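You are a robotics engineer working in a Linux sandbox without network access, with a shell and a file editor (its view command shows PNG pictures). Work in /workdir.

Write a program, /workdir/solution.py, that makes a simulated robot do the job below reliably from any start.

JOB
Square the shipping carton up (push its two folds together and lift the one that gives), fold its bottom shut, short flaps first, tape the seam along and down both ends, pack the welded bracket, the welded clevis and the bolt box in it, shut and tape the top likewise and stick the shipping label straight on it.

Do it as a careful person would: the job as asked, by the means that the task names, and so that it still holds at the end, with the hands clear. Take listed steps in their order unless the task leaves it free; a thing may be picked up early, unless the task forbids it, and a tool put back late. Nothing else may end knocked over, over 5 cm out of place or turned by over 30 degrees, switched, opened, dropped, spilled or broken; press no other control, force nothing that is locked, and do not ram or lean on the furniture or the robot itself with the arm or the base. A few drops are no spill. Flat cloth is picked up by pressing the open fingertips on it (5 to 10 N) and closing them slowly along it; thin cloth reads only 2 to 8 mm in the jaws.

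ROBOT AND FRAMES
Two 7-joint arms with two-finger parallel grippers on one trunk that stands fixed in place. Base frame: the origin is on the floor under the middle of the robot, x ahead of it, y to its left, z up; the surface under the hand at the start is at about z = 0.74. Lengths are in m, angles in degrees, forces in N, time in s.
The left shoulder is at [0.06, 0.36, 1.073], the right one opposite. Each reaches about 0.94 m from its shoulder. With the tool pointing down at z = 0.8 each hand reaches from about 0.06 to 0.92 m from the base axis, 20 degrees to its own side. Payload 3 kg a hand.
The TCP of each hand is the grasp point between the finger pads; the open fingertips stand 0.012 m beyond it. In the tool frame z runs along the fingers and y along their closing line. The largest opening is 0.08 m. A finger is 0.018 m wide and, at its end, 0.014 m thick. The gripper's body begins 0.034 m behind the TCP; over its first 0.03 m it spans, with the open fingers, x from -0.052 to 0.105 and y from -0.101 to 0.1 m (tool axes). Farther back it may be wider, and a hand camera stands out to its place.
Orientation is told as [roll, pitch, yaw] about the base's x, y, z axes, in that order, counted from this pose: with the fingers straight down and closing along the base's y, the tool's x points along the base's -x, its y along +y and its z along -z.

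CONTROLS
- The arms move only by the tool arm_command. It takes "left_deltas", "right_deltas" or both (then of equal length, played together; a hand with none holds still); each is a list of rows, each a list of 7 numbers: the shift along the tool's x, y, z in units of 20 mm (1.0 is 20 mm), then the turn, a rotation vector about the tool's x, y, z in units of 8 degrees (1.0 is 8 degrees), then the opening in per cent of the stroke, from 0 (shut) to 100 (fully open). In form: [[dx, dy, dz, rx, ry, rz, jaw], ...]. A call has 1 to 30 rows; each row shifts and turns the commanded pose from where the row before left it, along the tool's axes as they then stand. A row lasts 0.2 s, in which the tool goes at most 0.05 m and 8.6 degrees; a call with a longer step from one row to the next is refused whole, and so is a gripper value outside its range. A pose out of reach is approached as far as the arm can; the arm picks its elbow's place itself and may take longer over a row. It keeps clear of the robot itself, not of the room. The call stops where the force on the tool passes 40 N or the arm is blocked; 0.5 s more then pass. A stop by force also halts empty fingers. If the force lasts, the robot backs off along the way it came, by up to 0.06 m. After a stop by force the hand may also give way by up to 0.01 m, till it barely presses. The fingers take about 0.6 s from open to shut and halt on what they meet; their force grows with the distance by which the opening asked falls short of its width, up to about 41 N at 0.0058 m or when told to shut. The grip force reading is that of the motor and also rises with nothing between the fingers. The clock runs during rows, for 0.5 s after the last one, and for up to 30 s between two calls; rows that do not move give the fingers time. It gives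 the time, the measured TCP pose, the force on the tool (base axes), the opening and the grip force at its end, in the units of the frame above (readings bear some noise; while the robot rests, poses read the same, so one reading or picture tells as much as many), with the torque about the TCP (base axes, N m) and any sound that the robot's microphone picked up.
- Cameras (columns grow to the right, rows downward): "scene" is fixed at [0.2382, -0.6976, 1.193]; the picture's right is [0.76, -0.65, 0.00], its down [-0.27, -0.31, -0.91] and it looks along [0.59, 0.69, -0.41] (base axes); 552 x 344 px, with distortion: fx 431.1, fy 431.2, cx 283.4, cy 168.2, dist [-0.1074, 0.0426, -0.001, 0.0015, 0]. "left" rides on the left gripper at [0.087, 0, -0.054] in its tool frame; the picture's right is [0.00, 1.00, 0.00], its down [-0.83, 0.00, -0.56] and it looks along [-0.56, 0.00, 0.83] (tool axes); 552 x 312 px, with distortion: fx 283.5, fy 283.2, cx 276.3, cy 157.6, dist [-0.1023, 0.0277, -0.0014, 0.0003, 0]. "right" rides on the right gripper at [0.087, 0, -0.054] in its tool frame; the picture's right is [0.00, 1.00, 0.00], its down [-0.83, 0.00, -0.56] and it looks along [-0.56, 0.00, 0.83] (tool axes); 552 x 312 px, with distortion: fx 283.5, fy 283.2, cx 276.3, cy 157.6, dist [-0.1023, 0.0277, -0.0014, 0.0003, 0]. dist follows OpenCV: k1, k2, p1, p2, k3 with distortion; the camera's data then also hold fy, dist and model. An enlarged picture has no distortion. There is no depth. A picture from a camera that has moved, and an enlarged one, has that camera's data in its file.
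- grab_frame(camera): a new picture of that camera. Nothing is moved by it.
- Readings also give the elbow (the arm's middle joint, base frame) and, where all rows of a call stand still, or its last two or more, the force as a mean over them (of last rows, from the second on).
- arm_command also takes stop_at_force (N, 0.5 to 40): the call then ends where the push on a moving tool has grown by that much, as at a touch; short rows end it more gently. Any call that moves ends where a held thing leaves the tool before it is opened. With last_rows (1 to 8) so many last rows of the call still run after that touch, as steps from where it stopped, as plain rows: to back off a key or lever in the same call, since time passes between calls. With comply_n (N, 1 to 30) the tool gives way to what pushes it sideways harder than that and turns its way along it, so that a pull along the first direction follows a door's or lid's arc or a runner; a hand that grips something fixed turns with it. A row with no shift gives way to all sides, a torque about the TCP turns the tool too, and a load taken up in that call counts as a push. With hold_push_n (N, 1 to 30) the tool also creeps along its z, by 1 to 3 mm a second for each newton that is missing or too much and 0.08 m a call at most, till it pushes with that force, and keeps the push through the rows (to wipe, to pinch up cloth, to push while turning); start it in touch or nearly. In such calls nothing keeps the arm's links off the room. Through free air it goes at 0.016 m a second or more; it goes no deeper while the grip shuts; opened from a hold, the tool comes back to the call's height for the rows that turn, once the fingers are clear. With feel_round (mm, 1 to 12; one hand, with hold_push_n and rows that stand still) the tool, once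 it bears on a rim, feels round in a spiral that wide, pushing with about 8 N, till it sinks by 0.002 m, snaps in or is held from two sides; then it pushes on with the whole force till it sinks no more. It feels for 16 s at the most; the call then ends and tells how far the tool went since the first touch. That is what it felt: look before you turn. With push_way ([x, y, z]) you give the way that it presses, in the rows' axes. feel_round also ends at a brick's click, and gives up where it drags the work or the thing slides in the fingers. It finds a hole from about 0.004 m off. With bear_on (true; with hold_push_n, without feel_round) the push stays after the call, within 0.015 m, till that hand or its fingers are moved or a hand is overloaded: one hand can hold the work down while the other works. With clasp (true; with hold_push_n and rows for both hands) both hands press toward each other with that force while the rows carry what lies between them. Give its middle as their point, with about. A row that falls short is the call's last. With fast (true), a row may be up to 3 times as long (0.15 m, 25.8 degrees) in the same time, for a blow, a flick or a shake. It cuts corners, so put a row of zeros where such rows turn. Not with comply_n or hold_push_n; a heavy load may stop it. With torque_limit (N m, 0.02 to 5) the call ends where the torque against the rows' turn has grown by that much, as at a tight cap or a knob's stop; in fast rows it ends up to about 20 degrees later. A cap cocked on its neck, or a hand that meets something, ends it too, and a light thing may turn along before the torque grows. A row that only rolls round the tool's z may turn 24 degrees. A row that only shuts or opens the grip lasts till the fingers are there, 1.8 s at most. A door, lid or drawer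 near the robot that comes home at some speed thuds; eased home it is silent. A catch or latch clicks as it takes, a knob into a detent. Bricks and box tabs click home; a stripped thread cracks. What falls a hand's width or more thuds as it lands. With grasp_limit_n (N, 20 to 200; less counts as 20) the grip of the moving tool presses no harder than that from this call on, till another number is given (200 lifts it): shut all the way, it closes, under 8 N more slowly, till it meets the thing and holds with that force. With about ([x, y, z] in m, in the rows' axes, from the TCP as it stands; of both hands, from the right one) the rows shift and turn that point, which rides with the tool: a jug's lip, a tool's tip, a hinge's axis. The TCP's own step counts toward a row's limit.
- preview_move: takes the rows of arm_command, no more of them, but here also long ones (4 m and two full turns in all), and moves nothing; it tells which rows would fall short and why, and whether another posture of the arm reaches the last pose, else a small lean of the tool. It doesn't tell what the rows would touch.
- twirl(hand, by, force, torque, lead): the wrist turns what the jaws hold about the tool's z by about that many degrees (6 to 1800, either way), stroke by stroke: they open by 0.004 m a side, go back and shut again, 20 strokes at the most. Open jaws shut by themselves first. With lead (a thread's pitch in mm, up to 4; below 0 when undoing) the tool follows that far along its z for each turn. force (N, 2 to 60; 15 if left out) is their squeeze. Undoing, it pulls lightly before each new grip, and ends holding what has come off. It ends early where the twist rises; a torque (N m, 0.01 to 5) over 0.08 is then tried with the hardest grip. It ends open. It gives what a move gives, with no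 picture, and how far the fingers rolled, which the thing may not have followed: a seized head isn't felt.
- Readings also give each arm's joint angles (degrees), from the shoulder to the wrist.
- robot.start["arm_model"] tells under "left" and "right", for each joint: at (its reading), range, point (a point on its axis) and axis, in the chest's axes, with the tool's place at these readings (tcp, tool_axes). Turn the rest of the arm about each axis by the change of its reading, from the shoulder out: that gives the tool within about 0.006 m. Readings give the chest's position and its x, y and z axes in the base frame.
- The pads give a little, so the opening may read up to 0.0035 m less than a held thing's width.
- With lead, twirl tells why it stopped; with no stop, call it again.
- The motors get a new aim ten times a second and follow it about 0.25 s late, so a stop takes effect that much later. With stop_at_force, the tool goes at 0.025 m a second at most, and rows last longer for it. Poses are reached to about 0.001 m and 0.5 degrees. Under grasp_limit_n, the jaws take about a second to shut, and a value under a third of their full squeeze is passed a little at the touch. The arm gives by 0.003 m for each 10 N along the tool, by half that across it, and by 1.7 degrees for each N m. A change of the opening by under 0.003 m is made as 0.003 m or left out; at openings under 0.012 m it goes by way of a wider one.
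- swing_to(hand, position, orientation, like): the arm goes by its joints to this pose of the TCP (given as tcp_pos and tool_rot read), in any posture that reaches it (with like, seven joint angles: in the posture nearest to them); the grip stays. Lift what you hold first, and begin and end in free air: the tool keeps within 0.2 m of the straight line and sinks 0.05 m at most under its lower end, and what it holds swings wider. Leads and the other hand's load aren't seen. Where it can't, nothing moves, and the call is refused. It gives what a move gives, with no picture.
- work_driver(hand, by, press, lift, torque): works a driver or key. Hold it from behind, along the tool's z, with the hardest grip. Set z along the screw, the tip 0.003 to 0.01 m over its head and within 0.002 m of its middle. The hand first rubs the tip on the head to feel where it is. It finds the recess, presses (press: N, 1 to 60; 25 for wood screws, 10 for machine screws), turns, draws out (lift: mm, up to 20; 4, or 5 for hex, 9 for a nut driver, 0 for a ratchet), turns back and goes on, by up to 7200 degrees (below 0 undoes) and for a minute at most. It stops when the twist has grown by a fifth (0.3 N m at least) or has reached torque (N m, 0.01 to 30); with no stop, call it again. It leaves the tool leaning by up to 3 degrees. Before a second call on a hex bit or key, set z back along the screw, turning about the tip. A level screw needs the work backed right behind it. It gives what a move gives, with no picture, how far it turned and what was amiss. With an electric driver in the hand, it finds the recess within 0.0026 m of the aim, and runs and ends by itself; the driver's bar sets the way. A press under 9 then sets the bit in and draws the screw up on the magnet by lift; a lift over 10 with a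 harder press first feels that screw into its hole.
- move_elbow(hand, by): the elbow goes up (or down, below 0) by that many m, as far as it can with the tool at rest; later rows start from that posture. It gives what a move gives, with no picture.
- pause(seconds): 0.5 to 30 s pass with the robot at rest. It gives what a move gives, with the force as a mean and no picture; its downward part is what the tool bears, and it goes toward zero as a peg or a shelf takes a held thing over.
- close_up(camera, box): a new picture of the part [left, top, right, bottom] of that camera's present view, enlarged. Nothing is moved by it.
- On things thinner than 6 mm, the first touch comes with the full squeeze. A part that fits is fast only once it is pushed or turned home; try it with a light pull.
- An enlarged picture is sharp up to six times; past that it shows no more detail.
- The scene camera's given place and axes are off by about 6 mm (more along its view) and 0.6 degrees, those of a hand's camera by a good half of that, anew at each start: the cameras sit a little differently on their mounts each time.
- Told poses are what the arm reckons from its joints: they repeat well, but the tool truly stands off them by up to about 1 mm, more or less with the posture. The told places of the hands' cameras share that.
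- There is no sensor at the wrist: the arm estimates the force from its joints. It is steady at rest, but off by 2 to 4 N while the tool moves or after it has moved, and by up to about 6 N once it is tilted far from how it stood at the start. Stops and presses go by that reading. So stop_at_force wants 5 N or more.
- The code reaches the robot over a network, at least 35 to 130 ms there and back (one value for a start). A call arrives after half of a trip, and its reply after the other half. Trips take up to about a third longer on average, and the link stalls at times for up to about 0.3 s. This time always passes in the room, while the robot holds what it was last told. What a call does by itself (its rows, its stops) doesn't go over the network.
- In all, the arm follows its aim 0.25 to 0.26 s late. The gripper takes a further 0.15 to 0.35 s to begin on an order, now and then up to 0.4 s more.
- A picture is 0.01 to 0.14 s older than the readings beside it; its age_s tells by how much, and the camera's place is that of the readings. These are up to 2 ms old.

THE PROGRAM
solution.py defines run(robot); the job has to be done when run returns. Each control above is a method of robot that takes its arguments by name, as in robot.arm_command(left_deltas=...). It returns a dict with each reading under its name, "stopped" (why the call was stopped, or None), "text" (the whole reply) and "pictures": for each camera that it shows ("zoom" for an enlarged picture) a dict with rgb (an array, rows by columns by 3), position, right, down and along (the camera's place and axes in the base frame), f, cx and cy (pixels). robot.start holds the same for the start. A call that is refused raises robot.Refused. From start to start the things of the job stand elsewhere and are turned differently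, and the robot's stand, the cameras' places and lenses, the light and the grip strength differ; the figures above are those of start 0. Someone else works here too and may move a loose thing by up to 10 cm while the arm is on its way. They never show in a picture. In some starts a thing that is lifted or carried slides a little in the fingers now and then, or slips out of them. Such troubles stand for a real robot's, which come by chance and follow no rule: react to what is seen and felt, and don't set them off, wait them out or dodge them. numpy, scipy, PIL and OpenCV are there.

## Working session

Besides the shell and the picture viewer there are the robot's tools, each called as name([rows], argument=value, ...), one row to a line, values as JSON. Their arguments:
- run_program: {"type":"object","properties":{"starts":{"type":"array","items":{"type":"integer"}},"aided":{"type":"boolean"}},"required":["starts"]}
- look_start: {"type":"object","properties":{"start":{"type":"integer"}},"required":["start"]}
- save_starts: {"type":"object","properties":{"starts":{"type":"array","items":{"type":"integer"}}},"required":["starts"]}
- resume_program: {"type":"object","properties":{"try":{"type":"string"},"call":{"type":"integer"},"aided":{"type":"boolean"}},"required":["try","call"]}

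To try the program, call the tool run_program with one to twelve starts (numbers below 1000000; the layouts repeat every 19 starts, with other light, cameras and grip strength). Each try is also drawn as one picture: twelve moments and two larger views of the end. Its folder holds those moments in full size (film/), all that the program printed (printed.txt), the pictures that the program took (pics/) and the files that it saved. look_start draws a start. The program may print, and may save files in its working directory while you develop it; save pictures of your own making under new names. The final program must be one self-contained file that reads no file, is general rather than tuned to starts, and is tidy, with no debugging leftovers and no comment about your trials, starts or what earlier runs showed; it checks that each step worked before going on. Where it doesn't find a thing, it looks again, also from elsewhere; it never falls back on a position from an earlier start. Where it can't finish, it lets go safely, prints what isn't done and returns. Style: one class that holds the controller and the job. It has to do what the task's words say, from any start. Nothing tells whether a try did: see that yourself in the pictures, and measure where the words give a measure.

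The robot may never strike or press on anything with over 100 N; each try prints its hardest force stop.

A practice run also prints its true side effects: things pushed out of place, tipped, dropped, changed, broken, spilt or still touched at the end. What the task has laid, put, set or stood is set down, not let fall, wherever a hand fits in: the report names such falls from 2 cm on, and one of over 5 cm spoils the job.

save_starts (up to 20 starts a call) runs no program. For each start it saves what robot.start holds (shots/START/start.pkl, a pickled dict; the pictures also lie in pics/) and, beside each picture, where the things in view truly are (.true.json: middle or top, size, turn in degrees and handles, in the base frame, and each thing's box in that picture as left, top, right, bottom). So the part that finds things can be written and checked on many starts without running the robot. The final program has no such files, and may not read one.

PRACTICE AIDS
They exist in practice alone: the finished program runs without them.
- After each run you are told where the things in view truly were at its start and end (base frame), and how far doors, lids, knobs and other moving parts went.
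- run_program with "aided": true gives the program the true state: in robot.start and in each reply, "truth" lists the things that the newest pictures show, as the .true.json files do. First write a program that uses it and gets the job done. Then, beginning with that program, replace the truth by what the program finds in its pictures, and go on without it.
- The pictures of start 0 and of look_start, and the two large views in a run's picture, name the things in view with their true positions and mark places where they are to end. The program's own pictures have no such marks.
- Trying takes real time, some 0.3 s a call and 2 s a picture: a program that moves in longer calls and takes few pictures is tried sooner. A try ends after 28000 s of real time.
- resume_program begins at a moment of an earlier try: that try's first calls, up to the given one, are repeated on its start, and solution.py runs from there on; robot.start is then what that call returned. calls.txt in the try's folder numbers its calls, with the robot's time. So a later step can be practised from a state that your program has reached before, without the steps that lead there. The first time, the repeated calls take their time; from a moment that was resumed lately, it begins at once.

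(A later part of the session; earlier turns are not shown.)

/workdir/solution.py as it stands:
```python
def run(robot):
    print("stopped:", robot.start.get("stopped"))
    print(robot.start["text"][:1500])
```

resume_program(try="130_start612", call=280)

```text
start 612: the program ran to its end; ended at 559 s after 0 calls; force stops 0; side effects: dp clevis was dropped, not set down; welded clevis was let fall 11 cm into its place; picture: runs/131_start612/film.png
truly, at the start (base frame, m): shipping carton middle [0.697, -0.172, 0.742], turned -73.0 degrees; welded bracket middle [0.654, 0.191, 0.759], turned -88.0 degrees; shipping carton inside top [0.654, -0.185, 0.818], turned -73.0 degrees; welded clevis middle [0.767, 0.252, 0.759], turned -128.0 degrees; bolt box middle [0.582, 0.013, 0.756], turned -92.0 degrees; shipping label middle [0.743, 0.062, 0.815], turned -118.0 degrees; shipping carton left bottom flap middle [0.605, -0.163, 0.748], turned to 0.0 degrees (shut 90.0, open 0.0); shipping carton front bottom flap middle [0.612, -0.198, 0.742], turned to 0.0 degrees (shut 90.0, open 0.0); shipping carton left wall middle [0.686, -0.138, 0.748], turned to 2.0 degrees (shut 90.0, open 0.0); shipping carton back bottom flap middle [0.656, -0.341, 0.751], turned to 0.0 degrees (shut 90.0, open 0.0); label feeder middle [0.766, 0.05, 0.777], turned -118.0 degrees; shipping carton right bottom flap middle [0.67, -0.374, 0.744], turned to -0.0 degrees (shut 90.0, open 0.0); shipping carton back wall middle [0.741, -0.315, 0.751], turned to 178.0 degrees (shut 90.0, open 0.0); shipping carton left top flap middle [0.768, -0.113, 0.748], turned to 0.0 degrees (shut 90.0, open 0.0); shipping carton right wall middle [0.752, -0.349, 0.744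], turned to 2.0 degrees (shut 90.0, open 0.0); shipping carton front top flap middle [0.782, -0.146, 0.742], turned to 0.0 degrees (shut 90.0, open 0.0)
truly, at the end (base frame, m): shipping carton middle [0.665, -0.338, 0.792], turned 172.0 degrees; welded bracket middle [0.72, -0.247, 0.766], turned -8.0 degrees; shipping carton inside top [0.676, -0.262, 0.748], turned 172.0 degrees; welded clevis middle [0.725, -0.215, 0.77], turned 172.0 degrees; bolt box middle [0.576, 0.344, 0.756], turned 20.0 degrees; shipping label middle [0.743, 0.062, 0.815], turned -118.0 degrees; shipping carton left top flap middle [0.783, -0.278, 0.877], turned to 0.0 degrees (shut 90.0, open 0.0); shipping carton back top flap middle [0.686, -0.149, 0.854], turned to -74.0 degrees (shut 90.0, open 0.0); shipping carton back wall middle [0.681, -0.185, 0.792], turned to 92.5 degrees (shut 90.0, open 0.0); shipping carton left wall middle [0.783, -0.278, 0.792], turned to 87.5 degrees (shut 90.0, open 0.0); shipping carton front top flap middle [0.66, -0.374, 0.854], turned to -73.2 degrees (shut 90.0, open 0.0); shipping carton right top flap middle [0.562, -0.246, 0.877], turned to -0.0 degrees (shut 90.0, open 0.0); shipping carton left bottom flap middle [0.745, -0.274, 0.745], turned to 89.7 degrees (shut 90.0, open 0.0); shipping carton back bottom flap middle [0.675, -0.223, 0.742], turned to 90.0 degrees (shut 90.0, open 0.0); shipping carton front bottom flap middle [0.67, -0.301, 0.742], turned to 90.0 degrees (shut 90.0, open 0.0); shipping carton right wall middle [0.562, -0.246, 0.792], turned to 87.5 degrees (shut 90.0, open 0.0)
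truly, parts that move: shipping carton left bottom flap turns from 90 (shut) to 0 (open) degrees: 0 at the start, 0 to 118.5 on the way, 89.7 at the end; shipping carton front bottom flap turns from 90 (shut) to 0 (open) degrees: 0 at the start, -1.2 to 90.3 on the way, 90 at the end; shipping carton left wall turns from 90 (shut) to 0 (open) degrees: 2 at the start, 2 to 135 on the way, 87.5 at the end; shipping carton back bottom flap turns from 90 (shut) to 0 (open) degrees: 0 at the start, -1.2 to 90.3 on the way, 90 at the end; shipping carton right bottom flap turns from 90 (shut) to 0 (open) degrees: -0 at the start, -0 to 115.8 on the way, 89.7 at the end; shipping carton back wall turns from 90 (shut) to 0 (open) degrees: 178 at the start, 45 to 178 on the way, 92.5 at the end; shipping carton left top flap turns from 90 (shut) to 0 (open) degrees: 0 at the start, 0 to 0 on the way, 0 at the end; shipping carton right wall turns from 90 (shut) to 0 (open) degrees: 2 at the start, 2 to 135 on the way, 87.5 at the end
stopped: stopped in row 5 (right hand): the held thing left the tool; the commanded pose is now the measured one
time_s: 559.1
left_tcp_pos: [0.5004, 0.5, 1.0695]
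left_tool_rot: [-0.3, -0.2, -0.2]
left_force: [0.0, 0.9, 0.0]
left_ft_torque: [0.02, -0.14, -0.04]
left_width: 0.0541
left_gripper_force: 0.1
left_joint angles: [8.0, -16.0, -24.4, 134.8, -7.2, 59.9, -12.2]
left_elbow: [0.0501, 0.3961, 1.3969]
right_tcp_pos: [0.7237, -0.2368, 0.9029]
right_tool_rot: [0.2, -0.2, -8.4]
right_force: [0.8, 0.7, -1.5]
right_ft_torque: [0.04, 0.09, -0.11]
right_width: 0.0
right_gripper_force: 28.6
right_joint angles: [7.6, 32.6, 3.3, 97.7, -2.1, 49.5, 20.2]
right_elbow: [0.2968, -0.324, 1.295]
right joints allow a turn about the tool's z of: [130.0, -250.0]
chest position: [0.0, -0.0002, 1.073]
chest axes: [[1.0, -0.0002, -0.0001], [0.0002, 1.0, 0.0], [0.0001, 0.0, 1.0]]
stopped in row 5 (right hand): the held thing left the tool; the commanded pose is now the measured one
```

```bash
cd /workdir && cp /tmp/final_129.py solution.py && pkill -f 'final_129.py /workdir/solution.py' ; cd /workdir; cmp solution.py /tmp/final_129.py && cmp solution.py runs/130_start618/solution.py && cmp solution.py runs/129_start600/solution.py && python3 -c "import solution; print(solution.run)" && wc -l solution.py
```

```text
<function run at 0x7f4fa59677e0>
1639 solution.py
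```

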